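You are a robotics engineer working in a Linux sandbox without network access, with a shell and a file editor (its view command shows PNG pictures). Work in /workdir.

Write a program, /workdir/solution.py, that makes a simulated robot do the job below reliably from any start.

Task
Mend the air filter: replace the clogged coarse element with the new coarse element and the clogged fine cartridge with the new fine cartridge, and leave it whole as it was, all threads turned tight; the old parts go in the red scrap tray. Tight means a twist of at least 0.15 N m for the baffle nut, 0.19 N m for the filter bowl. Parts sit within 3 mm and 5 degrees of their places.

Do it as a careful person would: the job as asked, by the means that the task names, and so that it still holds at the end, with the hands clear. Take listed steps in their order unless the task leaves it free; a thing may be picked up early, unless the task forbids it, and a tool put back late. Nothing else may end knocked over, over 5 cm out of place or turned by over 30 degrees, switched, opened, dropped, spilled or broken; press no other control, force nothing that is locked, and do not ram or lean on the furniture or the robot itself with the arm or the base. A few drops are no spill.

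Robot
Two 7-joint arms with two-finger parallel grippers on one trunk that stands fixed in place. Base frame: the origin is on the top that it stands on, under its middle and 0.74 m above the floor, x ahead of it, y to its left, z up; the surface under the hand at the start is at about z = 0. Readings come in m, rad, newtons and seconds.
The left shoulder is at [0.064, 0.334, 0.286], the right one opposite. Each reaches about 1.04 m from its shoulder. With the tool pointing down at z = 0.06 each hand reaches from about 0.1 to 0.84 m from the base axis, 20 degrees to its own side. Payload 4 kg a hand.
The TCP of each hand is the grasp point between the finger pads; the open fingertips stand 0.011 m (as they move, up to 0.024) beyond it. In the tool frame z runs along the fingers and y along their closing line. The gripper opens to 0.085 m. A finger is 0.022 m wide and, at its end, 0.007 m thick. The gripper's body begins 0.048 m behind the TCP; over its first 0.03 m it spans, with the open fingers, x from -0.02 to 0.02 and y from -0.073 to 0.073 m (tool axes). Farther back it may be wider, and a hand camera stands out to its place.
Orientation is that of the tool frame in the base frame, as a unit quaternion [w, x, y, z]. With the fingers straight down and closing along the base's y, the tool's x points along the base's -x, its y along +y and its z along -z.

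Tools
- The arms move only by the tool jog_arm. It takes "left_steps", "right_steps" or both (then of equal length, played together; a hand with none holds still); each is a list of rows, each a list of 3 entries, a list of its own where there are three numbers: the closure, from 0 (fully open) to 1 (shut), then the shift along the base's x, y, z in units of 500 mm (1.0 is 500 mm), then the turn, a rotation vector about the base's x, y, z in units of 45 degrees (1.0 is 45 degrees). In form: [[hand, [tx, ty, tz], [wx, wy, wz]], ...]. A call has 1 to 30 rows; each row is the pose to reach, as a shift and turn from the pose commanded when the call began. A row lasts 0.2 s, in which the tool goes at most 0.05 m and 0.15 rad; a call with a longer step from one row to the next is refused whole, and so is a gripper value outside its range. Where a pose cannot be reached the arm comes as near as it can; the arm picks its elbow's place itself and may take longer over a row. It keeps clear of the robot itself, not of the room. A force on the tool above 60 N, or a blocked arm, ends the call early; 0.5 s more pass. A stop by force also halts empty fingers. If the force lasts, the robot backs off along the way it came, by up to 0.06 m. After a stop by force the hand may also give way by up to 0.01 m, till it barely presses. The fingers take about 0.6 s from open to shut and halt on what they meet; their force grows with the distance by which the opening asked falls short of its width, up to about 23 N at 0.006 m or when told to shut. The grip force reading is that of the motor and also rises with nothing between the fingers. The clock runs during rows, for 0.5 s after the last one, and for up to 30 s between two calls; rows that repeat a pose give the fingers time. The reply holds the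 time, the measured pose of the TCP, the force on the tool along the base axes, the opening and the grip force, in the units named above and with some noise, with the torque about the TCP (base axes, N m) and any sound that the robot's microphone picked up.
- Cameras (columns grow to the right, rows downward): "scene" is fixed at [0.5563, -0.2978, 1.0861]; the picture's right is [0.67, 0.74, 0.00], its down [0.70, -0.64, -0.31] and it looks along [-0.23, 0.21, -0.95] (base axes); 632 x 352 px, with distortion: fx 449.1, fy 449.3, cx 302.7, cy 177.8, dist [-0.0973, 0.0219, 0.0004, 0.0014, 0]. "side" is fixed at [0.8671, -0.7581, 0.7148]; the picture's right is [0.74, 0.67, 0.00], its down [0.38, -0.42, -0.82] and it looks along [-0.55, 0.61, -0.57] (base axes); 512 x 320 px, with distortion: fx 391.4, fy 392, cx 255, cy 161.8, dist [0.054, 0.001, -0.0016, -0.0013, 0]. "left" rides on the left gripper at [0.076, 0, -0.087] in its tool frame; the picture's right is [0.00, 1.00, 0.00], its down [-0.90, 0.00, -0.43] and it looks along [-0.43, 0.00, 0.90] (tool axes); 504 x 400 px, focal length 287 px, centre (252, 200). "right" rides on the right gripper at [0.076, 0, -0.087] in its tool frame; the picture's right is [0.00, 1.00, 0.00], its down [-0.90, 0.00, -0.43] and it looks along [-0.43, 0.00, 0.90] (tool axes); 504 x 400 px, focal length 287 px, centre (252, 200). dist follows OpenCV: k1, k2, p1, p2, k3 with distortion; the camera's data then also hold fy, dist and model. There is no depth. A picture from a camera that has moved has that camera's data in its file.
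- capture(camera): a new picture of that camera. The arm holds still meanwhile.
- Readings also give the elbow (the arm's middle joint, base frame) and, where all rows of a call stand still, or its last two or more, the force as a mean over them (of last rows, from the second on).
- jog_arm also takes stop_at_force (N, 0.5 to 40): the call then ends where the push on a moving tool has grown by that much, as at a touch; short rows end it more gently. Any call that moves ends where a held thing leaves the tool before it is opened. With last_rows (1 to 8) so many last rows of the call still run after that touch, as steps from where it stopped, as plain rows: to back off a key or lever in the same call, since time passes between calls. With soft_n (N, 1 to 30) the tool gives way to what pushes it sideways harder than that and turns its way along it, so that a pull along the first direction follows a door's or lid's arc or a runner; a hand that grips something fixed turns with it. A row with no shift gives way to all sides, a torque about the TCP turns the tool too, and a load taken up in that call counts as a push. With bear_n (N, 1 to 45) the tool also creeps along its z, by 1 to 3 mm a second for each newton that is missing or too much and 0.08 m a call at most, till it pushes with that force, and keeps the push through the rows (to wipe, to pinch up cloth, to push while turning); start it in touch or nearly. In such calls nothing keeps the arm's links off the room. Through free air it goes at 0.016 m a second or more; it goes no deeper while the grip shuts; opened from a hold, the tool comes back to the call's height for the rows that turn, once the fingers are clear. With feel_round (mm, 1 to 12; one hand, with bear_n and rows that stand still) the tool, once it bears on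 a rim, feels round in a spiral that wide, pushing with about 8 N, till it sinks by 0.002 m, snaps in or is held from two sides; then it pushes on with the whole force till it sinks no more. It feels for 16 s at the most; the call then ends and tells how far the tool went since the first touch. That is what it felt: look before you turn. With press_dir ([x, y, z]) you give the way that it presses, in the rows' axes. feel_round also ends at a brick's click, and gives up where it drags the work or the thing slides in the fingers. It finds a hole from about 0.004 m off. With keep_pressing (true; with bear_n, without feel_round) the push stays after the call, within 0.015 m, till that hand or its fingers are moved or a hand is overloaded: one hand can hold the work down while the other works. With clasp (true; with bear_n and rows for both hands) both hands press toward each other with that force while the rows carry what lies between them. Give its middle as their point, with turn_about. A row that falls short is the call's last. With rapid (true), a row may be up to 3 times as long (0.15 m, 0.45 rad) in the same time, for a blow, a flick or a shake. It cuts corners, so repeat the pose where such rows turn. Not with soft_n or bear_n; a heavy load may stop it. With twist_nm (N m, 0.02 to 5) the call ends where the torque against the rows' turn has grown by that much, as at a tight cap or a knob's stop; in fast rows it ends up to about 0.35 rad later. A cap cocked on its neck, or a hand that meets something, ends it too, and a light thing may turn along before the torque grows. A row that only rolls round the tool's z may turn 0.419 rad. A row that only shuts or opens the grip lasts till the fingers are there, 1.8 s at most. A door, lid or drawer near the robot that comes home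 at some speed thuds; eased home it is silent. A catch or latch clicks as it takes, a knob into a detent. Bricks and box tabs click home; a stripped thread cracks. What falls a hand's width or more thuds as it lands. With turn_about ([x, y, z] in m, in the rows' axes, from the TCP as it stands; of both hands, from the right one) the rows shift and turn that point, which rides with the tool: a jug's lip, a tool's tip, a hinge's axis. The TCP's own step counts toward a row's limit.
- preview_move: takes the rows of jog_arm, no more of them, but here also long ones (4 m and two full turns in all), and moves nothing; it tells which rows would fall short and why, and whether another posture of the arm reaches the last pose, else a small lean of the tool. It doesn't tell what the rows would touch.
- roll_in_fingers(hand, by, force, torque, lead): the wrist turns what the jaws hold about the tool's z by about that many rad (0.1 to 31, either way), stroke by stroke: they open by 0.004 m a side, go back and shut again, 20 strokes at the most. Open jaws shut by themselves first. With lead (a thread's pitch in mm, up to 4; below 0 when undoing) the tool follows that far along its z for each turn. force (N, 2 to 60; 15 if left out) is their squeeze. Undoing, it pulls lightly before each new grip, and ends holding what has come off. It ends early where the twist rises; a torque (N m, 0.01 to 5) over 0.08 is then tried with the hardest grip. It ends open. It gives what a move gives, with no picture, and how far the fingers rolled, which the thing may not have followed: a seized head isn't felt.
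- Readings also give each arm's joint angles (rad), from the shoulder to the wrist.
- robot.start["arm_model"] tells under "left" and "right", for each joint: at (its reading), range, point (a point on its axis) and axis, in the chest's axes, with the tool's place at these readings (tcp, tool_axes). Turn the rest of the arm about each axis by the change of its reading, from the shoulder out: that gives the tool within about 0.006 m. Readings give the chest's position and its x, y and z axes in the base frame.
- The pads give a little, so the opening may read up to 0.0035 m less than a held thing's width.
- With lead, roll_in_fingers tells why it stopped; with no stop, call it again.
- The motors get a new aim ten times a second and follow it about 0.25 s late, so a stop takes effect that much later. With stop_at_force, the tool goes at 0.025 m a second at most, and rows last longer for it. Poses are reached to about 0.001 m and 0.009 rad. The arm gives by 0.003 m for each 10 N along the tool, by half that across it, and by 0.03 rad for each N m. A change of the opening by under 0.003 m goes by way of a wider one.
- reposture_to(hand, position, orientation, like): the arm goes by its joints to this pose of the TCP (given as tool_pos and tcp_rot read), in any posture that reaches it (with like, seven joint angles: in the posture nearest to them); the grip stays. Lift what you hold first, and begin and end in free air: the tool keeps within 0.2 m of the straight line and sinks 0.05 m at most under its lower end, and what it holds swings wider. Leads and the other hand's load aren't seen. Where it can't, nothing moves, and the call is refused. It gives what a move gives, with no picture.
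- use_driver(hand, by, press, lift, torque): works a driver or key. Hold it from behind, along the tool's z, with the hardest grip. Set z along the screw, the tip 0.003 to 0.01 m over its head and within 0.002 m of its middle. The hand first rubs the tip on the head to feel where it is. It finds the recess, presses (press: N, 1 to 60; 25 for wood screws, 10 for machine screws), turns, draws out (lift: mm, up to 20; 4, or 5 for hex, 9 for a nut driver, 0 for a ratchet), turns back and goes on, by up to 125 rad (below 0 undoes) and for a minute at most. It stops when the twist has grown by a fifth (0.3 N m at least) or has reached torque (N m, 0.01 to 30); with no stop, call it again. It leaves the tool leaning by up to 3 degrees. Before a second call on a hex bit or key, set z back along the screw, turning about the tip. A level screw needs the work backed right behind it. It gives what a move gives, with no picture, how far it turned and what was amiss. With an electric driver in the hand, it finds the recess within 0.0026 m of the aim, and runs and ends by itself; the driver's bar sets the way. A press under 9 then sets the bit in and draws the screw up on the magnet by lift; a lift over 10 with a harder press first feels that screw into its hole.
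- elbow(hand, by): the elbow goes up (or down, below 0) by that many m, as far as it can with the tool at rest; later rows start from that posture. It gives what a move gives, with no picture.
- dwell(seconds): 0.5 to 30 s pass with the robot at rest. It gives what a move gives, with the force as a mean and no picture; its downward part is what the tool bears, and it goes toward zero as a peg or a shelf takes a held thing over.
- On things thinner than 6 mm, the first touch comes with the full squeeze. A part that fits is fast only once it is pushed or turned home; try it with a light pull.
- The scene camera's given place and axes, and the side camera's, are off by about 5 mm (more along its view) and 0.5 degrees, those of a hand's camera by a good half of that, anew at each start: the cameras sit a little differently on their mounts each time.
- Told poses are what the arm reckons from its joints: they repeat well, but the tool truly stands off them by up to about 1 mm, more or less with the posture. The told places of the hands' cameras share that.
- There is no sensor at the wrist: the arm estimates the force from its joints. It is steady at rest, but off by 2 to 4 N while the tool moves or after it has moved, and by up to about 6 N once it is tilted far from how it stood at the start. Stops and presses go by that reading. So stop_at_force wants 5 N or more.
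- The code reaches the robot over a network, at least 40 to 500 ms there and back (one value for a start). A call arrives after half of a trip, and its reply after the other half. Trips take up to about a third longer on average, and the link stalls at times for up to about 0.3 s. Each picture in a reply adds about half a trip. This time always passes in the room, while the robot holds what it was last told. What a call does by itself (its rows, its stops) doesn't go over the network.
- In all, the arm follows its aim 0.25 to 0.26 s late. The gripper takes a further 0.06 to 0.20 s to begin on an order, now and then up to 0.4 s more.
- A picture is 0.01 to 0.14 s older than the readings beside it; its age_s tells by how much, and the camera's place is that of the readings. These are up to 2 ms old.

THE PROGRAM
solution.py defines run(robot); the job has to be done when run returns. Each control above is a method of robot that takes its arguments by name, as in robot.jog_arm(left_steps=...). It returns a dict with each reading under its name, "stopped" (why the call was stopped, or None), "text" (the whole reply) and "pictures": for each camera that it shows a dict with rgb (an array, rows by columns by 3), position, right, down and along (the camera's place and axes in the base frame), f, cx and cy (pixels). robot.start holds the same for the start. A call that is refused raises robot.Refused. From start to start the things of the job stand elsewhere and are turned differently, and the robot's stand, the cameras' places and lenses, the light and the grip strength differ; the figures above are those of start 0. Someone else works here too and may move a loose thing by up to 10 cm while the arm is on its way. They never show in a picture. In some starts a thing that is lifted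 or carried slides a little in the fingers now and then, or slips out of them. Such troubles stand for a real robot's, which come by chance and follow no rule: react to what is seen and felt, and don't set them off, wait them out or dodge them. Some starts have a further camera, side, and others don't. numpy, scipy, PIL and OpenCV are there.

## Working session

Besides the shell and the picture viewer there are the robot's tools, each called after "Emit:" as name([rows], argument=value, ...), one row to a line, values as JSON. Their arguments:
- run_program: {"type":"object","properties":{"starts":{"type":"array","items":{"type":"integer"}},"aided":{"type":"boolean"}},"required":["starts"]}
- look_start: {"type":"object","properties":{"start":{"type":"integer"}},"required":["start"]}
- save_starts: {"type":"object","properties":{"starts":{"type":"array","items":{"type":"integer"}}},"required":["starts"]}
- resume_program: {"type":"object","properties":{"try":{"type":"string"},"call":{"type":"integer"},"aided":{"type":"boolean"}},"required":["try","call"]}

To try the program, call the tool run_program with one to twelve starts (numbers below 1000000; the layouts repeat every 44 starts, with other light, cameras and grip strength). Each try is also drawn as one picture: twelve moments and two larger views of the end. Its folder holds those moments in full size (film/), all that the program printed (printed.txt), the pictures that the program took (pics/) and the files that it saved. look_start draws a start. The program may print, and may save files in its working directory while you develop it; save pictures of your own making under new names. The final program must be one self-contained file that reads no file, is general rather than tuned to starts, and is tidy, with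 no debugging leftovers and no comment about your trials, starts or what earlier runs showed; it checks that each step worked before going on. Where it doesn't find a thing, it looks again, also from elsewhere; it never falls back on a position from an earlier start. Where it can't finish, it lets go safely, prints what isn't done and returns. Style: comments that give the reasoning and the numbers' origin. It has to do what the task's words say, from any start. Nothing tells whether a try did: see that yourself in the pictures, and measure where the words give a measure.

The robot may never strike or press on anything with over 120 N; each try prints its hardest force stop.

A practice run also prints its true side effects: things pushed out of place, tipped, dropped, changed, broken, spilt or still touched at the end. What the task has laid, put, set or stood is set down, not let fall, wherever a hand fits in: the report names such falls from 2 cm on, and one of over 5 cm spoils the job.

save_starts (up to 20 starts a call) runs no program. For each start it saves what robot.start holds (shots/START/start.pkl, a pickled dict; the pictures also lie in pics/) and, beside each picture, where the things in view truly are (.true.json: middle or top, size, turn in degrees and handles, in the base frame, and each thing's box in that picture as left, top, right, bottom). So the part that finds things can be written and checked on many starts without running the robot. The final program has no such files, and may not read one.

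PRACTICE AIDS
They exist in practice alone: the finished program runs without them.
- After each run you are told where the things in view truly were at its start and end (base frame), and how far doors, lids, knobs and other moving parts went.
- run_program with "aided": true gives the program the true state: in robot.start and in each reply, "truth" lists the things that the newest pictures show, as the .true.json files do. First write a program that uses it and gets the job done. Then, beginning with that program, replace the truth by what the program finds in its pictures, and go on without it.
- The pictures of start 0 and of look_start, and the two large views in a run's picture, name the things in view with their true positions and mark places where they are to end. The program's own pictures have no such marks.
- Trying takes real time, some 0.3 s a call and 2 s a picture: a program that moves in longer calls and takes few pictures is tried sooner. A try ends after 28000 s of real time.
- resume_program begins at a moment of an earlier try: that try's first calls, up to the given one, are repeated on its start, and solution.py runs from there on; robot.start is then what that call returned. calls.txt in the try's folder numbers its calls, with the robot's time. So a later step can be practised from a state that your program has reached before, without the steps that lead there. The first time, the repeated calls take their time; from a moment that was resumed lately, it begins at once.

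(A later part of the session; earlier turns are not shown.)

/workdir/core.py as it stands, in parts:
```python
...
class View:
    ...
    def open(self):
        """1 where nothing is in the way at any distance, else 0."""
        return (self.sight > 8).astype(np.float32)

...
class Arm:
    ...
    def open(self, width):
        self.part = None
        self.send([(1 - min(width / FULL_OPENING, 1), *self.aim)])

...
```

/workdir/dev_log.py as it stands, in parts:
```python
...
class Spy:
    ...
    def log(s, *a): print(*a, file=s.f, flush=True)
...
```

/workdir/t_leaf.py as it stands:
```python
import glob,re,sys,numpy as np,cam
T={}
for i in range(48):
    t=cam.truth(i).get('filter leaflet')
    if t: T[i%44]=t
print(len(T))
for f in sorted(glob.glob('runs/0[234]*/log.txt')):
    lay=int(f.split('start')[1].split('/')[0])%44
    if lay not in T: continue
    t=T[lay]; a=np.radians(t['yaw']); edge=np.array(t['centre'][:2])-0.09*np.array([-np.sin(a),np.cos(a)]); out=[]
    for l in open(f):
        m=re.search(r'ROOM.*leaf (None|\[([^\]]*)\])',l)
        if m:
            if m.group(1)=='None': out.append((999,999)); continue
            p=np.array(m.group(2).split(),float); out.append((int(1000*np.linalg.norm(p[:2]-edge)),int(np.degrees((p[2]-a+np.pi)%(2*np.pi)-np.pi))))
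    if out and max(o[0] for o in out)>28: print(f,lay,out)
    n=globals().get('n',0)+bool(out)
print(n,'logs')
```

```bash
cd /workdir && cat >> t_leaf.py <<'E'
R=[];TR=[];B=[]
for f in sorted(glob.glob('runs/0[234]*/log.txt')):
    lay=int(f.split('start')[1].split('/')[0])%44
    if lay not in T: continue
    t=T[lay]; a=np.radians(t['yaw']); n=np.array([-np.sin(a),np.cos(a)]); edge=np.array(t['centre'][:2])-0.09*n
    rows=[(np.array(m.group(1).split(),float),np.array(m.group(2).split(),float)) for l in open(f) for m in [re.search(r'ROOM plate \[([^\]]*)\].*leaf \[([^\]]*)\]',l)] if m]
    if len(rows)>=2:
        (p0,l0),(p1,l1)=rows[:2]; R.append([np.r_[(x-edge)@n,(x-edge)@[n[1],-n[0]]] for x in (l0[:2],l1[:2],l0[:2]+p1[:2]-p0[:2])])
R=1000*np.array(R); print(len(R))
for k,name in enumerate(('first','second','first+shift')): print(name,np.percentile(R[:,k],[0,5,50,95,100],axis=0).T.round())
E
python t_leaf.py | tail -7; grep -h ROOM runs/044*/log.txt | sed -E 's/.*tray (.*) leaf.*bin (.*) \[\[.*/\1 \2/' | cut -c1-130
```

```text
105
first [[-15. -11.  -3.   1.  14.]
 [-20.  -8.   1.   6.   9.]]
second [[ -13.  -11.   -5.    3.  298.]
 [-131.   -8.    2.   12.   92.]]
first+shift [[-17. -11.  -5.   1.   3.]
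 [-22.  -6.   2.  10.  21.]]
[ 0.61669627 -0.09184979  0.02      ] [-0.09544063  0.30670787  0.025     ] 0.62
[ 0.62965142 -0.09397252  0.02      ] [-0.09544063  0.30670787  0.025     ] 0.62
[ 0.20845152 -0.32488836  1.56329633] [0.6008545  0.38476686 1.64282925] 0.6947478
[ 0.21230174 -0.33639786  1.58829633] [0.6008545  0.38476686 1.64282925] 0.6947478
[ 0.20363175 -0.22454518  1.57079633] [0.58782567 0.49682825 1.56532925] 0.570191
[ 0.20529838 -0.22856269  1.57079633] [0.5894821  0.49114336 1.64329633] 0.62
[ 0.20643817 -0.33220531  1.57079633] [0.60546042 0.39597631 1.61532925] 0.62
[ 0.20593235 -0.33291442  1.56079633] [0.60546042 0.39597631 1.61532925] 0.62
[ 0.21675199 -0.19069909  1.57079633] [0.58742048 0.53792607 1.62782925] 0.7210955
[ 0.20944423 -0.18113718  1.57579633] [0.58742048 0.53792607 1.62782925] 0.7210955
[ 0.62680667 -0.09556763 -0.03      ] [-0.09588344  0.3073032   0.09953293] 0.617431
[ 0.62687116 -0.09117309 -0.02      ] [-0.09588344  0.3073032   0.09953293] 0.617431
[ 0.15235755 -0.18317324  1.57079633] [0.54761357 0.53211689 1.63079633] 1.0
[ 0.15511064 -0.18252696  1.53829633] [0.54761357 0.53211689 1.63079633] 1.0
[ 0.62741294 -0.09100117  3.13705973] [-0.0944871   0.30151222  0.065     ] 0.62
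[ 0.63481836 -0.09660026 -0.0025    ] [-0.0944871   0.30151222  0.065     ] 0.62
[ 0.15646079 -0.17437176  1.57079633] [0.54418898 0.53281423 1.60329633] 0.94864255
[ 0.15595374 -0.18348608  1.57079633] [0.54418898 0.53281423 1.60329633] 0.94864255
[ 0.62533728 -0.09176237 -0.005     ] [-0.10331236  0.302221    0.20203293] 0.2848178
[ 0.62393757 -0.09387207  0.0075    ] [-0.10331236  0.302221    0.20203293] 0.2848178
[ 0.20640961 -0.22830178  1.57079633] [0.6063128  0.49394382 1.67532925] 0.62
[ 0.21002519 -0.22938655  1.57829633] [0.6063128  0.49394382 1.67532925] 0.62
[ 0.63552729 -0.08860987  0.02      ] [-0.08920167  0.30387518  0.01203293] 0.62
[ 0.63086103 -0.10110099  3.14705973] [-0.08920167  0.30387518  0.01203293] 0.62
```

```bash
cd /workdir && ls && wc -l src/*.py && cat build.sh && grep -n "leaflet" src/*.py
```

```text
build.sh
cam.py
cases.txt
core.py
ctx.sh
dev_bowl.py
dev_collect.py
dev_drop.py
dev_flip.py
dev_log.py
dev_plug.py
dev_prev.py
dev_res.py
dr.sh
ds.py
ed.py
f1.txt
f2.txt
fuzz.py
fuzz1.txt
fz
good_029.py
lay.py
lib0.py
ls_spot.py
mastv.py
mastv2.py
mock.py
mock1.txt
mock2.txt
mos.py
ov.py
ov2.py
pic.py
pics
roll.py
rollv.py
rp.py
runs
rv.py
sh.sh
shots
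solution.py
sp.sh
src
src_v1
src_v2
src_v3
src_v4
start0
stat.py
t1.py
t2.py
t_bowl.py
t_box.py
t_cls.py
t_col.py
t_crop.py
t_det.py
t_head.py
t_leaf.py
t_map.py
t_np.py
t_one.py
t_p.py
t_part.py
t_pl.py
t_pl2.py
t_route.py
t_scene.py
t_show.py
t_sv.py
t_un.py
t_way.py
t_wide.py
v
vis.py
   306 src/a_head.py
   355 src/b_vision.py
   349 src/c_motion.py
   546 src/d_room.py
   685 src/e_job.py
  2241 total
#!/bin/bash
# build.sh [devfile]
cd /workdir; cat src/a_head.py src/b_vision.py src/c_motion.py src/d_room.py src/e_job.py > core.py; cp core.py solution.py
for f in "$@"; do cat $f >> solution.py; done
python -c "import ast;ast.parse(open('solution.py').read())"; wc -l solution.py
src/b_vision.py:205:def leaflet_face(across, up):
src/b_vision.py:206:    """Points on the leaflet's face, from the middle of its lower edge; 1 is its rim."""
src/b_vision.py:210:def find_leaflet(views, plate):
src/b_vision.py:211:    """The leaflet is a sheet that hides the bench, with bench before and beside it."""
src/b_vision.py:212:    face = leaflet_face(np.linspace(-0.96, 0.96, 12), np.linspace(0.03, 0.97, 8))
src/b_vision.py:213:    rim = np.vstack([leaflet_face(np.linspace(-0.96, 0.96, 16), [0.03]),
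src/b_vision.py:214:                     leaflet_face((-0.96, 0.96), np.linspace(0.03, 0.97, 8))])
src/b_vision.py:216:                        leaflet_face((-1.05, 1.05), np.linspace(0.03, 0.97, 8))])
src/d_room.py:8:        self.plate = self.tray = self.leaflet = self.bin = None     # poses (x, y, yaw)
src/d_room.py:51:    def under_leaflet(self, points):
src/d_room.py:52:        if self.leaflet is None:
src/d_room.py:54:        return (np.abs(self.local(self.leaflet, points)[:, :2] - (0, 0.1)) < (0.2, 0.08)).all(axis=1)
src/d_room.py:87:        """The brass ports and the leaflet's drawings look like parts; a part may show against them."""
src/d_room.py:91:        if self.leaflet is not None:
src/d_room.py:92:            corners = [leaflet_face((-1.04, 1.04), (-0.02, 1.03)),
src/d_room.py:94:            view.hide_hull(placed(self.leaflet, np.vstack(corners))[0], 7)
src/d_room.py:130:        # The bench stands in a corner: walls run behind the leaflet and beyond the fine filter's end.
src/d_room.py:134:        if self.leaflet is not None:    # its face, its back and the hollow between them
src/d_room.py:135:            solids += [block(self.leaflet, LEAFLET * (0, 0.5, 0.5), (LEAFLET[0], 0.002, 0.153), 0.012,
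src/d_room.py:137:                       block(self.leaflet, (0, 0.172, 0.13), (LEAFLET[0], 0.02, 0.133), 0.012),
src/d_room.py:138:                       block(self.leaflet, (0, 0.12, 0), (LEAFLET[0], 0.06, 0.09), 0.012)]
src/e_job.py:70:        leaflet = find_leaflet(views.values(), room.plate)
src/e_job.py:71:        room.leaflet = room.leaflet if leaflet is None else leaflet
src/e_job.py:115:                    or not room.on_bench(fit.middle) or room.under_leaflet(fit.anchors).any()):
src/e_job.py:663:        # Assembly follows the leaflet: element, nut, cartridge, bowls.
```

```bash
cd /workdir && cat src/e_job.py
```

```text
# ----------------------------------------------------------------------------------------- job

class Job:
    def __init__(self, robot):
        self.robot = robot
        readings = dict(robot.start)
        self.arms = [Arm(robot, side, readings) for side in ("left", "right")]
        self.trunk = MAST + [item for arm in self.arms for item in column(arm.chain)]
        self.room = Room()
        self.planner = Planner(self.room, self.arms)
        self.fixed = [name for name in ("scene", "side") if name in robot.start["pictures"]]
        self.offsets = {}       # corrections to the told places of the fixed cameras

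    # ---- seeing

    def view(self, camera, picture):
        view = View(picture)
        view.position += self.offsets.get(camera, 0)
        balls = [np.column_stack([np.linspace(one, other, 30), np.full(30, radius)])
                 for one, other, radius in self.trunk]
        for arm in self.arms:
            on_hand = arm.on_hand()
            centres, radii = arm_balls(arm.chain, arm.joints, on_hand)
            centres[0, :len(on_hand)] = on_hand[:, :3] @ arm.rot.T + arm.pos
            own = np.column_stack([centres[0], radii])
            # A hand's camera sees its load and fingers, corners and all, but not what it is on.
            if camera == arm.side:
                own = own[:len(on_hand)][on_hand[:, 2] > -0.08] * (1, 1, 1, 1.55)
            balls.append(own)
        balls = np.vstack(balls)
        view.hide_robot(balls[:, :3], balls[:, 3])
        return view

    def capture(self, camera):
        return self.view(camera, self.robot.capture(camera=camera)["pictures"][camera])

    def look(self, camera):
        view = self.capture(camera)
        self.room.hide_decoys(view)
        self.room.note_bin(view)
        return view

    def survey(self):
        """Finds the filter, and then the room around it."""
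        room = self.room
        views = {name: self.view(name, picture)
                 for name, picture in self.robot.start["pictures"].items()}
        for count in range(5):
            plate = find_plate(views.values())
            if plate is not None:
                room.set_plate(plate)
                return self.map_room(views)
            # The arms hide it. Drawn in high up they show more, and turned they look another way.
            for arm in self.arms:
                shoulder = at_height(arm.chain.points[1], 0.42)
                self.move_high(arm, shoulder + (0.2 + 0.05 * count, 0, 0), count * TURN / 5)
            views = {name: self.capture(name) for name in views}
        raise Setback("the filter is nowhere to be seen")

    def map_room(self, views):
        """Lines the fixed cameras up with the plate, and finds all else that these views show."""
        room = self.room
        for name in self.fixed:
            fit = fit_plate(views[name], room.plate)
            if fit is not None:
                shift = at_height(room.plate - fit, 0)
                views[name].position += shift
                self.offsets[name] = self.offsets.get(name, 0) + shift
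        leaflet = find_leaflet(views.values(), room.plate)
        room.leaflet = room.leaflet if leaflet is None else leaflet
        for view in views.values():
            room.hide_decoys(view)
            room.note_bench(view)
        for view in views.values():
            room.note_bin(view)
        self.spot_tray(views.values())
        for part in (room.new_element, room.new_cartridge):
            self.spot_part(part, views.values())

    def spot_tray(self, views):
        score, tray = max((find_box(view, "red", TRAY, view.blobs("red", TRAY[2], 0.002, 0.05, 3))
                           for view in views), key=lambda result: result[0])
        if score > 0.45:
            room = self.room
            for part in room.parts:
                if part.place == "tray":        # what is in it goes along with it
                    part.foot = part.foot + at_height(tray - room.tray, 0)
            room.tray = tray
        return score > 0.45

    def fits(self, part, view, near):
        """Yields scored poses (score, foot, axis) that a loose part may have in this view."""
        room, kind, shown = self.room, part.kind, view.sight
        for other in room.parts:
            if (other is not part and other.place in ("filter", "bench", "tray")
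                    and set(other.colours) & set(part.colours)):
                balls = part_balls(other.kind, other.foot, other.axis)[:, :3]
                view.hide_hull(balls + 0.4 * (balls - other.middle))
        fits = []
        for k, piece in enumerate(kind.shape):
            seeds = [seed for level in (HOUSING_TOP, 0.0)
                     for seed in part_seeds(view, part, piece, room.raster(level))
                     if abs(room.floor(seed) - level) < 0.01
                     and (part.fallen or not room.within(room.plate, PLATE, seed))]
            if near:
                last = part.anchors[k]
                seeds = [last] + [seed for seed in seeds if 0.012 < np.linalg.norm((seed - last)[:2]) < 0.14]
            fits += find_part(view, part, piece, [at_height(seed, room.floor(seed)) for seed in seeds[:16]])
        view.sight = shown
        fixtures = room.filter_body() + [rod(*item) for item in self.trunk]
        for score, foot, axis in fits:
            fit = replace(part, foot=foot, axis=axis)
            if (gaps(fixtures, fit.middle, 0) < min(kind.radius, kind.height / 2) - 0.008
                    or not room.on_bench(fit.middle) or room.under_leaflet(fit.anchors).any()):
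                continue
            # From some sides a standing and a lying part look alike; then it stays as it was.
            score -= (0.03 if part.fallen or part.misses else 0.15) * (fit.lying != part.lying)
            score -= 0.2 * sum(np.linalg.norm(fit.middle - miss) < 0.03 for miss in part.misses)
            if part.foot is not None:   # less evidence will do where it is expected
                moved = np.linalg.norm((fit.anchors - part.anchors)[:, :2], axis=1).min()
                score += 0.18 * near * ramp(moved, 0.045, 0.025) - 0.08 * moved
            yield score, foot, axis

    def spot_part(self, part, views, near=False):
        """Looks for a loose part all over the bench, or only near its last place."""
        fits = [(*fit, view) for view in views for fit in self.fits(part, view, near)]
        score, foot, axis, view = max(fits, key=lambda fit: fit[0], default=(0, None, None, None))
        if score < 0.6:
            return False
        same = axis @ part.axis
        part.foot, part.axis = foot, axis
        if part is self.room.new_cartridge:
            sense = find_foot(view, part)
            part.sure = bool(sense or (part.sure and abs(same) > 0.8 and part.place != "lost"))
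            if (sense or same) < 0:
                part.turn_over()
        part.place = "tray" if self.room.in_tray(part.middle) else "bench"
        return True

    def inspect(self, part):
        """Goes for a close look at a part, and for another if its ends could not be told apart.

        Tells whether the part is about where it should be. If not, it is lost.
        """
        for _ in range(3):
            arm = self.visit(self.planner.close_views(part))
            if arm and not self.spot_part(part, [self.look(arm.side)], near=True):
                part.lose()
                return False
            if part.sure or not arm:
                break
        part.sure = True        # a wrong guess will show once it stands
        return True

    def tour(self, around):
        """Yields ever new views: first from where the cameras are, then of what is still unseen."""
        room, cells = self.room, self.room.cells
        interest = room.on_bench(cells) / (1 + (np.linalg.norm((cells - around)[:, :2], axis=1) / 0.2) ** 2)
        interest[gaps(self.planner.solids(self.arms[0]), cells + 0.075 * UP, 0) < 0] *= 0.1
        arm, from_afar = min(self.arms, key=lambda arm: np.linalg.norm(arm.pos - around)), 0.0
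        for count in range(12):
            for camera in ([arm.side] if arm else []) + (self.fixed if count % 2 == 0 else []):
                view = self.look(camera)
                yield view
                seen = view.read(view.colours["bench"] * view.open, cells)
                if camera in self.fixed:
                    from_afar = np.maximum(from_afar, seen)
                else:
                    interest *= 1 - 0.7 * seen
            arm = self.visit(self.planner.viewpoints(interest * (1 - 0.7 * from_afar)))
            if arm:
                interest[in_field(arm.pos[None], arm.rot[None], cells)[0]] *= 0.4

    def seek(self, part):
        """Searches the bench for a part. What seems to be it from afar is checked from close by."""
        last = replace(part)
        for view in self.tour(self.room.coarse.centre if part.foot is None else part.foot):
            while self.spot_part(part, [view]):
                if not self.inspect(part):
                    part.foot, part.axis = last.foot, last.axis
                elif part.upright and np.linalg.norm((part.foot - part.station.centre)[:2]) < 0.012:
                    self.room.seat(part)
                    raise Setback(f"the {part.name} has fallen onto its place")
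                else:
                    return
        part.misses.clear()
        raise Setback(f"the {part.name} is nowhere to be seen")

    def seek_tray(self):
        room = self.room
        if not any(self.spot_tray([view]) for view in self.tour(room.fine.centre)):
            raise Setback("the scrap tray is nowhere to be seen")

    # ---- moving

    def go(self, arm, goal, pos, rot):
        """Takes an arm to a posture by a free way. Tells whether there was one."""
        solids = self.planner.solids(arm) + self.planner.other(arm).solids()
        on_hand = arm.on_hand()
        path = route(arm.chain, arm.joints, goal, on_hand,
                     lambda joints: np.minimum(*arm.clearance(joints, on_hand, solids)),
                     arm.part is not None)
        if path:
            arm.drive(path, pos, rot, solids)
        return bool(path)

    def move_high(self, arm, pos, yaw):
        rot = hand_rotation(yaw + np.array([0, np.pi]))
        postures, cost = self.planner.rate(arm, pos, rot, 0.0, arm.on_hand(), ())
        k = np.argmin(cost)
        if np.isfinite(cost[k]):
            self.go(arm, postures[k, 0], pos, rot[k])

    def raise_hand(self, arm):
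        if arm.pos[2] < 0.29:
            self.move_high(arm, at_height(arm.pos, 0.3), np.arctan2(-arm.rot[0, 1], arm.rot[1, 1]))

    def make_way(self, arm, postures):
        """Has the other arm stand clear of this one's way through the postures."""
        other = self.planner.other(arm)
        way = np.vstack([np.linspace(one, two, 4) for one, two in zip(postures, postures[1:])])
        tcp, _, points, _ = arm.chain.forward(way)
        needed = [solid for k in range(len(way)) for solid in (
            rod(points[k, 1], points[k, 3], 0.06), rod(points[k, 3], points[k, 5], 0.055),
            rod(points[k, 5], tcp[k], 0.1))]
        barred = []     # rests at about the same bearing are barred by the same things
        for goal in self.planner.rests(other, needed):
            if all(abs(goal[0] - bearing) > 0.5 for bearing in barred):
                if self.go(other, goal, *(item[0] for item in other.chain.forward(goal)[:2])):
                    return
                barred.append(goal[0])
        if barred:
            self.raise_hand(other)

    def travel(self, reach):
        """Brings the hand to above a reach."""
        arm = reach.arm
        near = np.linalg.norm(arm.pos - reach.above) + 0.1 * np.linalg.norm(arm.rot - reach.rot) < 0.03
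        if not near:
            self.make_way(arm, [arm.joints, *reach.postures])
        self.planner.failed.append(reach)       # till it is proved otherwise
        if not self.go(arm, reach.postures[0], reach.above, reach.rot):
            if not near:
                raise Setback(f"the {arm.side} arm has no free way to {reach.above.round(2)}")
            arm.glide(reach.above, reach.rot)
        self.planner.failed.pop()

    def visit(self, reaches):
        """Goes to one of the first of these reaches, and tells with which arm."""
        for reach in reaches[:20:4]:
            with suppress(Setback):
                self.travel(reach)
                return reach.arm
        return None

    def approach(self, reach):
        """Brings the empty hand to above a reach, with the fingers set for it."""
        if abs(reach.arm.opening - reach.opening) > 0.003:
            reach.arm.open(reach.opening)
        self.travel(reach)

    def descend(self, reach):
        arm = reach.arm
        arm.way_out = unit(reach.lift)
        if arm.feel_to(reach.pos, 10) and arm.feel_to(reach.pos, 10):
            self.planner.failed.append(reach)
            raise Setback(f"something is under the {arm.side} hand at {arm.pos.round(3)}")
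        if not arm.arrive():
            arm.glide(reach.pos, reach.rot)

    def lower(self, arm, height):
        """Lowers the load till it touches, and tells how far above the expected height that is.

        An early stop may be the force reading's own error, so it is tried once more, harder.
        """
        for force in (6, 9):
            if not arm.probe(height - 0.012, force):
                raise Setback(f"nothing bears the {arm.part.name} where it should")
            if arm.pos[2] < height + 0.002:
                break
        return arm.pos[2] - height

    def let_go(self, reach):
        reach.arm.open(reach.opening)
        reach.arm.glide(at_height(reach.arm.pos, reach.above[2]))

    # ---- loose parts

    def look_around(self, reach, skip=None):
        """Looks down from above a reach, since what is near it may have been moved meanwhile."""
        view = self.look(reach.arm.side)
        for part in self.room.parts:
            if (part is not skip and part.place in ("bench", "tray") and view.misses(part)
                    and np.linalg.norm((part.foot - reach.pos)[:2]) < 0.2):
                self.spot_part(part, [view])
        return view

    def set_down(self, arm, plan):
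        """Sets the load down where the plan has it after a look from above."""
        room, part, looked_from = self.room, arm.part, None
        for _ in range(6):
            reach = plan()
            if not reach:
                break
            self.travel(reach)
            if looked_from is not None and np.linalg.norm(reach.pos - looked_from) < 0.05:
                return self.touch_down(reach)
            looked_from, view = reach.pos, self.look_around(reach)
            if room.in_tray(reach.pos):
                self.check_tray(view)
            else:
                room.note_clutter(view, arm.foot)
        raise Setback(f"there is no place for the {part.name}")

    def check_tray(self, view):
        if not (self.spot_tray([view]) or self.spot_tray([self.look(name) for name in self.fixed])):
< truncated lines 318-370 >
...d as the plan wants it, if need be after moving it first."""
        looks = []      # the reaches that were planned when it was seen from close by
        for _ in range(24):
            if part.lying and not part.sure:
                self.inspect(part)
            if part.place == "lost":
                self.seek(part)
            reach, last = plan(part, taker)
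            if not reach and self.make_room(part):
                continue
            if not reach:
                part.lose()
                raise Setback(f"no hand can get at the {part.name}")
            self.approach(reach)
            # It may have been moved at any time, so the hand looks once more when it has got there.
            if len(looks) > 2 or (looks and looks[-1].arm is reach.arm
                                  and np.linalg.norm(looks[-1].pos - reach.pos) < 0.03):
                self.grasp(part, reach)
                if last:
                    return reach.arm
                self.put_aside(reach.arm, taker)
                looks = []
            else:
                view = self.look_around(reach, part)
                seen = view.shows(part) and self.spot_part(part, [view], near=True)
                looks = looks + [reach] if seen or self.inspect(part) else []
        raise Setback(f"the {part.name} could not be picked up")

    # ---- the filter

    def at_filter(self, part, sense):
        reach = self.planner.at_filter(part, part.station.arm, sense)
        if not reach:
            raise Setback(f"there is no room to work at the {part.name}")
        return reach

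    def choose_arms(self):
        """Each filter gets the arm that has most room at it; one arm for both saves making way."""
        room, costs = self.room, {}
        for arm, bowl in itertools.product(self.arms, (room.coarse_bowl, room.fine_bowl)):
            reach = self.planner.at_filter(bowl, arm, 1)
            out = np.linalg.norm((bowl.foot - arm.chain.points[0])[:2])
            costs[arm, bowl.station] = (reach.cost if reach else 99) + 2 * ramp(out, 0.3, 0.22) + out
        room.coarse.arm, room.fine.arm = min(
            itertools.product(self.arms, repeat=2),
            key=lambda pair: (costs[pair[0], room.coarse] + costs[pair[1], room.fine]
                              + 5 * (pair[0] is not pair[1])))

    def prepare(self):
        """Sees everything that the job needs before the filter is opened."""
        room = self.room
        if room.plate is None:
            self.survey()
        for _ in range(3):
            self.choose_arms()
            reach = self.at_filter(room.coarse_bowl, 1)
            self.approach(reach)
            views = {name: self.capture(name) for name in self.fixed + [reach.arm.side]}
            close = views[reach.arm.side]
            plate, axis = fit_plate(close, room.plate), find_plug(close, room.coarse.centre)
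            if axis is None:
                room.plate = None
                self.planner.failed.append(reach)
                raise Setback("the filter does not show from close by")
            # From here the plate's ends are hidden, so it gives only the direction.
            yaw = (room.plate if plate is None else plate)[2]
            plate = axis + spin(yaw) @ (STATION_OFFSET, 0, yaw)
            swapped = nut_vote(close, plate) < -0.1
            if swapped:
                room.extent = -room.extent[::-1]
            room.set_plate(plate + [0, 0, np.pi * swapped])
            self.map_room(views)
            if not swapped:
                break
        if room.tray is None:
            self.seek_tray()
        for part in (room.new_element, room.new_cartridge):
            if part.place == "lost":
                self.seek(part)

    def feel_axis(self, part, reach):
        """Finds a filter's axis by touch: a grip on a fixed part draws the hand onto its middle.

        One grip tells the place along its closing line, so two that cross tell all of it.
        """
        room, arm, station = self.room, reach.arm, part.station
        lines, places = [arm.rot[:2, 1]], [arm.rot[:2, 1] @ arm.pos[:2]]
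        for sense in (1, -1) * 3:
            arm.regrip(part, reach.pos, sense * min(reach.turn, np.pi / 2))
            lines, places = [lines[-1], arm.rot[:2, 1]], [places[-1], arm.rot[:2, 1] @ arm.pos[:2]]
            before, reach.pos = reach.pos, at_height(np.linalg.solve(lines, places), reach.pos[2])
            if sense < 0 and np.linalg.norm(reach.pos - before) < 0.001:
                break
        if not room.coarse.felt:    # the whole plate was seen off by as much
            room.set_plate(room.plate + at_height(reach.pos - station.centre, 0))
        room.set_station(station, reach.pos)
        station.felt = True

    def unscrew(self, part, reach):
        """Turns stroke by stroke till the part follows a light pull."""
        arm, kind = reach.arm, part.kind
        lead = kind.pitch * reach.turn / TURN
        pos, rows = reach.pos + np.clip(part.rise, 0, kind.travel) * UP, []
        for _ in range(int(1.5 * kind.travel / lead) + 2):
            part.rise += lead
            end = reach.pos + np.clip(part.rise, 0, kind.travel) * UP
            rows += arm.rolling(pos, reach.rot, reach.turn, end[2] - pos[2])
            # Pulled 3 mm, the arm gives and the part feels 10 N if the thread still holds.
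            arm.send(rows + [(1.0, end + 0.003 * UP, rows[-1][2])] * 2)
            arm.check_grip(part)
            if arm.pos[2] > end[2] + 0.0016:
                return
            pos, rows = end, arm.regripping(kind, end, -reach.turn)
        raise Setback(f"the {part.name} does not come off its thread")

    def take_off(self, part):
        """Takes a part off the filter and lifts it clear."""
        reach, kind, station = self.at_filter(part, 1), part.kind, part.station
        arm = reach.arm
        self.approach(reach)
        try:
            self.descend(replace(reach, pos=reach.pos + np.clip(part.rise, 0, kind.travel) * UP))
            arm.shut(part)
        except Setback:
            if part.fallen:
                part.lose()
            elif not self.room.coarse.felt:
                self.room.plate = None
            raise
        part.fallen = False
        if not station.felt:
            self.feel_axis(part, reach)
        if kind.pitch:
            self.unscrew(part, reach)
        part.foot = arm.pos - kind.grip * UP
        arm.carry(part)
        if arm.probe(reach.above[2], 20) and arm.probe(reach.above[2], 20):
            arm.part = None
            self.room.seat(part)
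            raise Setback(f"the {part.name} is stuck")
        arm.arrive()
        return arm

    def insert(self, part, reach):
        """Lowers a held part onto its stud, spigot or neck, and feels round if it sits on the rim."""
        arm, kind = reach.arm, part.kind
        self.travel(reach)
        home = kind.seat + kind.travel + arm.pos[2] - arm.foot[2]
        self.lower(arm, home)
        for feeling in (False, True):
            if feeling:
                arm.press(10, feel_round=5)
            if arm.pos[2] < home + MOST_SLIDE and (not kind.pitch or self.start_thread(part, reach)):
                return
        raise Setback(f"the {part.name} does not go onto its place")

    def start_thread(self, part, reach):
        """Makes the first stroke, slowly and with a light push, and tells if the thread has taken."""
        arm, kind = reach.arm, part.kind
        centre, (pos, rot) = part.station.centre, (arm.pos - 0.0015 * UP, arm.aim[1])
        lead = kind.pitch * reach.turn / TURN
        arm.send([(1.0, centre + spin(share * reach.turn) @ (pos - centre) + share * lead * UP,
                   spin(share * reach.turn) @ rot) for share in np.linspace(0, 1, 22)])
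        height, (pos, rot) = arm.pos[2], arm.aim
        arm.send([(1.0, at_height(pos, height + 0.003), rot)] * 2)
        if arm.pos[2] > height + 0.0016:
            arm.send(arm.rolling(*arm.aim, -reach.turn))
            return False
        arm.send([(1.0, at_height(pos, height), rot)])
        part.rise = kind.travel + lead
        return True

    def tighten(self, part, reach, twist):
        """Tells whether the part stands this twist. The hand ends open."""
        arm, angle = reach.arm, min(0.7, abs(reach.turn) / 2)
        arm.regrip(part, reach.pos + max(part.rise, 0) * UP, arm.roll_to(spin(reach.turn / 2) @ reach.rot))
        tight = arm.call("roll_in_fingers", "rose to the torque", hand=arm.side, by=angle, force=60,
                         torque=twist)
        arm.open(part.kind.width + 0.01)
        part.rise -= 0 if tight else part.kind.pitch * angle / TURN
        return tight

    def screw_home(self, part, reach):
        """Turns stroke by stroke till the twist rises, then tightens."""
        arm, kind = reach.arm, part.kind
        lead = kind.pitch * reach.turn / TURN
        # The first grip may be one in which the part has slid, so the fingers open where they are.
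        arm.open(kind.width + 0.01)
        while part.rise > -0.25 * kind.travel:
            pos = reach.pos + max(part.rise, 0) * UP
            arm.regrip(part, pos, arm.roll_to(reach.rot))
            stopped = arm.send(arm.rolling(pos, arm.aim[1], reach.turn, max(lead, -max(part.rise, 0))),
                               "torque grew", twist_nm=0.25)
            part.rise -= kind.pitch * arm.roll_to(reach.rot) / TURN
            if (stopped or part.rise < 0) and self.tighten(part, reach, kind.twists[0]):
                break
        else:       # it must be home by now, so the fingers are too weak for the twist aimed at
            if not any(self.tighten(part, reach, twist) for twist in kind.twists[1:]):
                raise Setback(f"the {part.name} does not get tight")
        if part.rise > 0.35 * kind.travel:
            raise Setback(f"the {part.name} jammed before it was home")

    # ---- the steps

    def remove(self, part):
        """Takes a part off and stands it on the bench."""
        if self.room.plate is None:
            self.prepare()
        if part.place == "filter":
            self.put_aside(self.take_off(part))
        elif part.place == "lost":
            self.seek(part)

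    def scrap(self, part):
        """Takes a clogged part off and puts it in the tray, with the other arm if it is too far."""
        planner = self.planner
        taker = min(self.arms, key=lambda arm: abs(
            np.linalg.norm((self.room.tray - arm.chain.points[0])[:2]) - 0.45))
        arm = self.take_off(part) if part.place == "filter" else None
        if arm and not planner.in_tray(arm, part, arm.hold):
            self.put_aside(arm, taker)
        if part.place == "lost":
            self.seek(part)
        if part.place == "tray" and not planner.any_grasps(part, taker):
            return      # it has fallen in, and the fingers do not fit in beside it
        if part.place != "hand":
            arm = self.fetch(part, planner.for_scrapping, taker)
        self.set_down(arm, lambda: planner.in_tray(arm, part, arm.hold))
        self.spot_part(part, [self.look(arm.side)], near=True)
        if part.place != "tray":
            raise Setback(f"the {part.name} is not in the tray")

    def fit(self, part):
        """Puts a part on the filter and turns it tight. What a setback left there comes off first."""
        arm, kind = part.station.arm, part.kind
        if part.place == "filter":
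            self.take_off(part)
        else:
            self.fetch(part, self.planner.for_fitting, arm)
        reach = self.at_filter(part, -1)
        self.insert(part, reach)
        if not kind.pitch:
            arm.press(15)
        arm.part = None
        self.room.seat(part)
        if kind.pitch:
            self.screw_home(part, reach)
        self.let_go(reach)

    def recover(self):
        """After a setback: hands up, loads on the bench, and nothing taken for granted."""
        for arm in self.arms:
            part = arm.part
            if arm.lost_load:
                arm.part, part.place, part.foot, part.fallen = None, "lost", arm.foot, True
                if np.linalg.norm((part.foot - part.station.centre)[:2]) < 0.01:
                    self.room.seat(part)        # it has most likely fallen straight onto its place
                self.robot.dwell(seconds=2)     # it may roll for a while
            if not arm.part and arm.closure == 1:
                arm.open(max(arm.opening + 0.016, 0.05))
            if arm.pos[2] < 0.2:
                arm.back_out(min(0.09, 0.21 - arm.pos[2]))
            if arm.part:
                self.put_aside(arm)
        if self.room.plate is not None and self.room.tray is None:
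            self.seek_tray()

    def withdraw(self):
        """Takes the hands well clear of everything."""
        with suppress(Setback):
            self.recover()
        for arm in self.arms:
            if arm.part:    # there is no good place for it, so it goes onto whatever is below
                arm.probe(arm.pos[2] - arm.foot[2], 8)
                arm.open(arm.opening + 0.016)
                arm.back_out(0.09)
            self.raise_hand(arm)

    def attempt(self, step, *arguments):
        """Runs a step till it works, twelve times at the most."""
        self.planner.failed.clear()
        for count in range(12):
            try:
                if count:
                    self.recover()
                step(*arguments)
                return True
            except Setback as setback:
                print(f"Setback: {setback}")
        return False

    def run(self):
        room = self.room
        # Assembly follows the leaflet: element, nut, cartridge, bowls.
        steps = [("find the filter, the tray and the new parts", self.prepare),
                 ("take off the coarse filter's bowl", self.remove, room.coarse_bowl),
                 ("take off the baffle nut", self.remove, room.nut),
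                 ("put the clogged element in the tray", self.scrap, room.old_element),
                 ("fit the new element", self.fit, room.new_element),
                 ("tighten the baffle nut", self.fit, room.nut),
                 ("take off the fine filter's bowl", self.remove, room.fine_bowl),
                 ("put the clogged cartridge in the tray", self.scrap, room.old_cartridge),
                 ("fit the new cartridge", self.fit, room.new_cartridge),
                 ("tighten the fine filter's bowl", self.fit, room.fine_bowl),
                 ("tighten the coarse filter's bowl", self.fit, room.coarse_bowl)]
        while steps and self.attempt(*steps[0][1:]):
            steps.pop(0)
        self.attempt(self.withdraw)
        if steps:
            print("Not done: " + "; ".join(step[0] for step in steps) + ".")
        else:
            print("Both inserts are replaced, all threads are tight, the old parts are in the tray.")


def run(robot):
    Job(robot).run()
```

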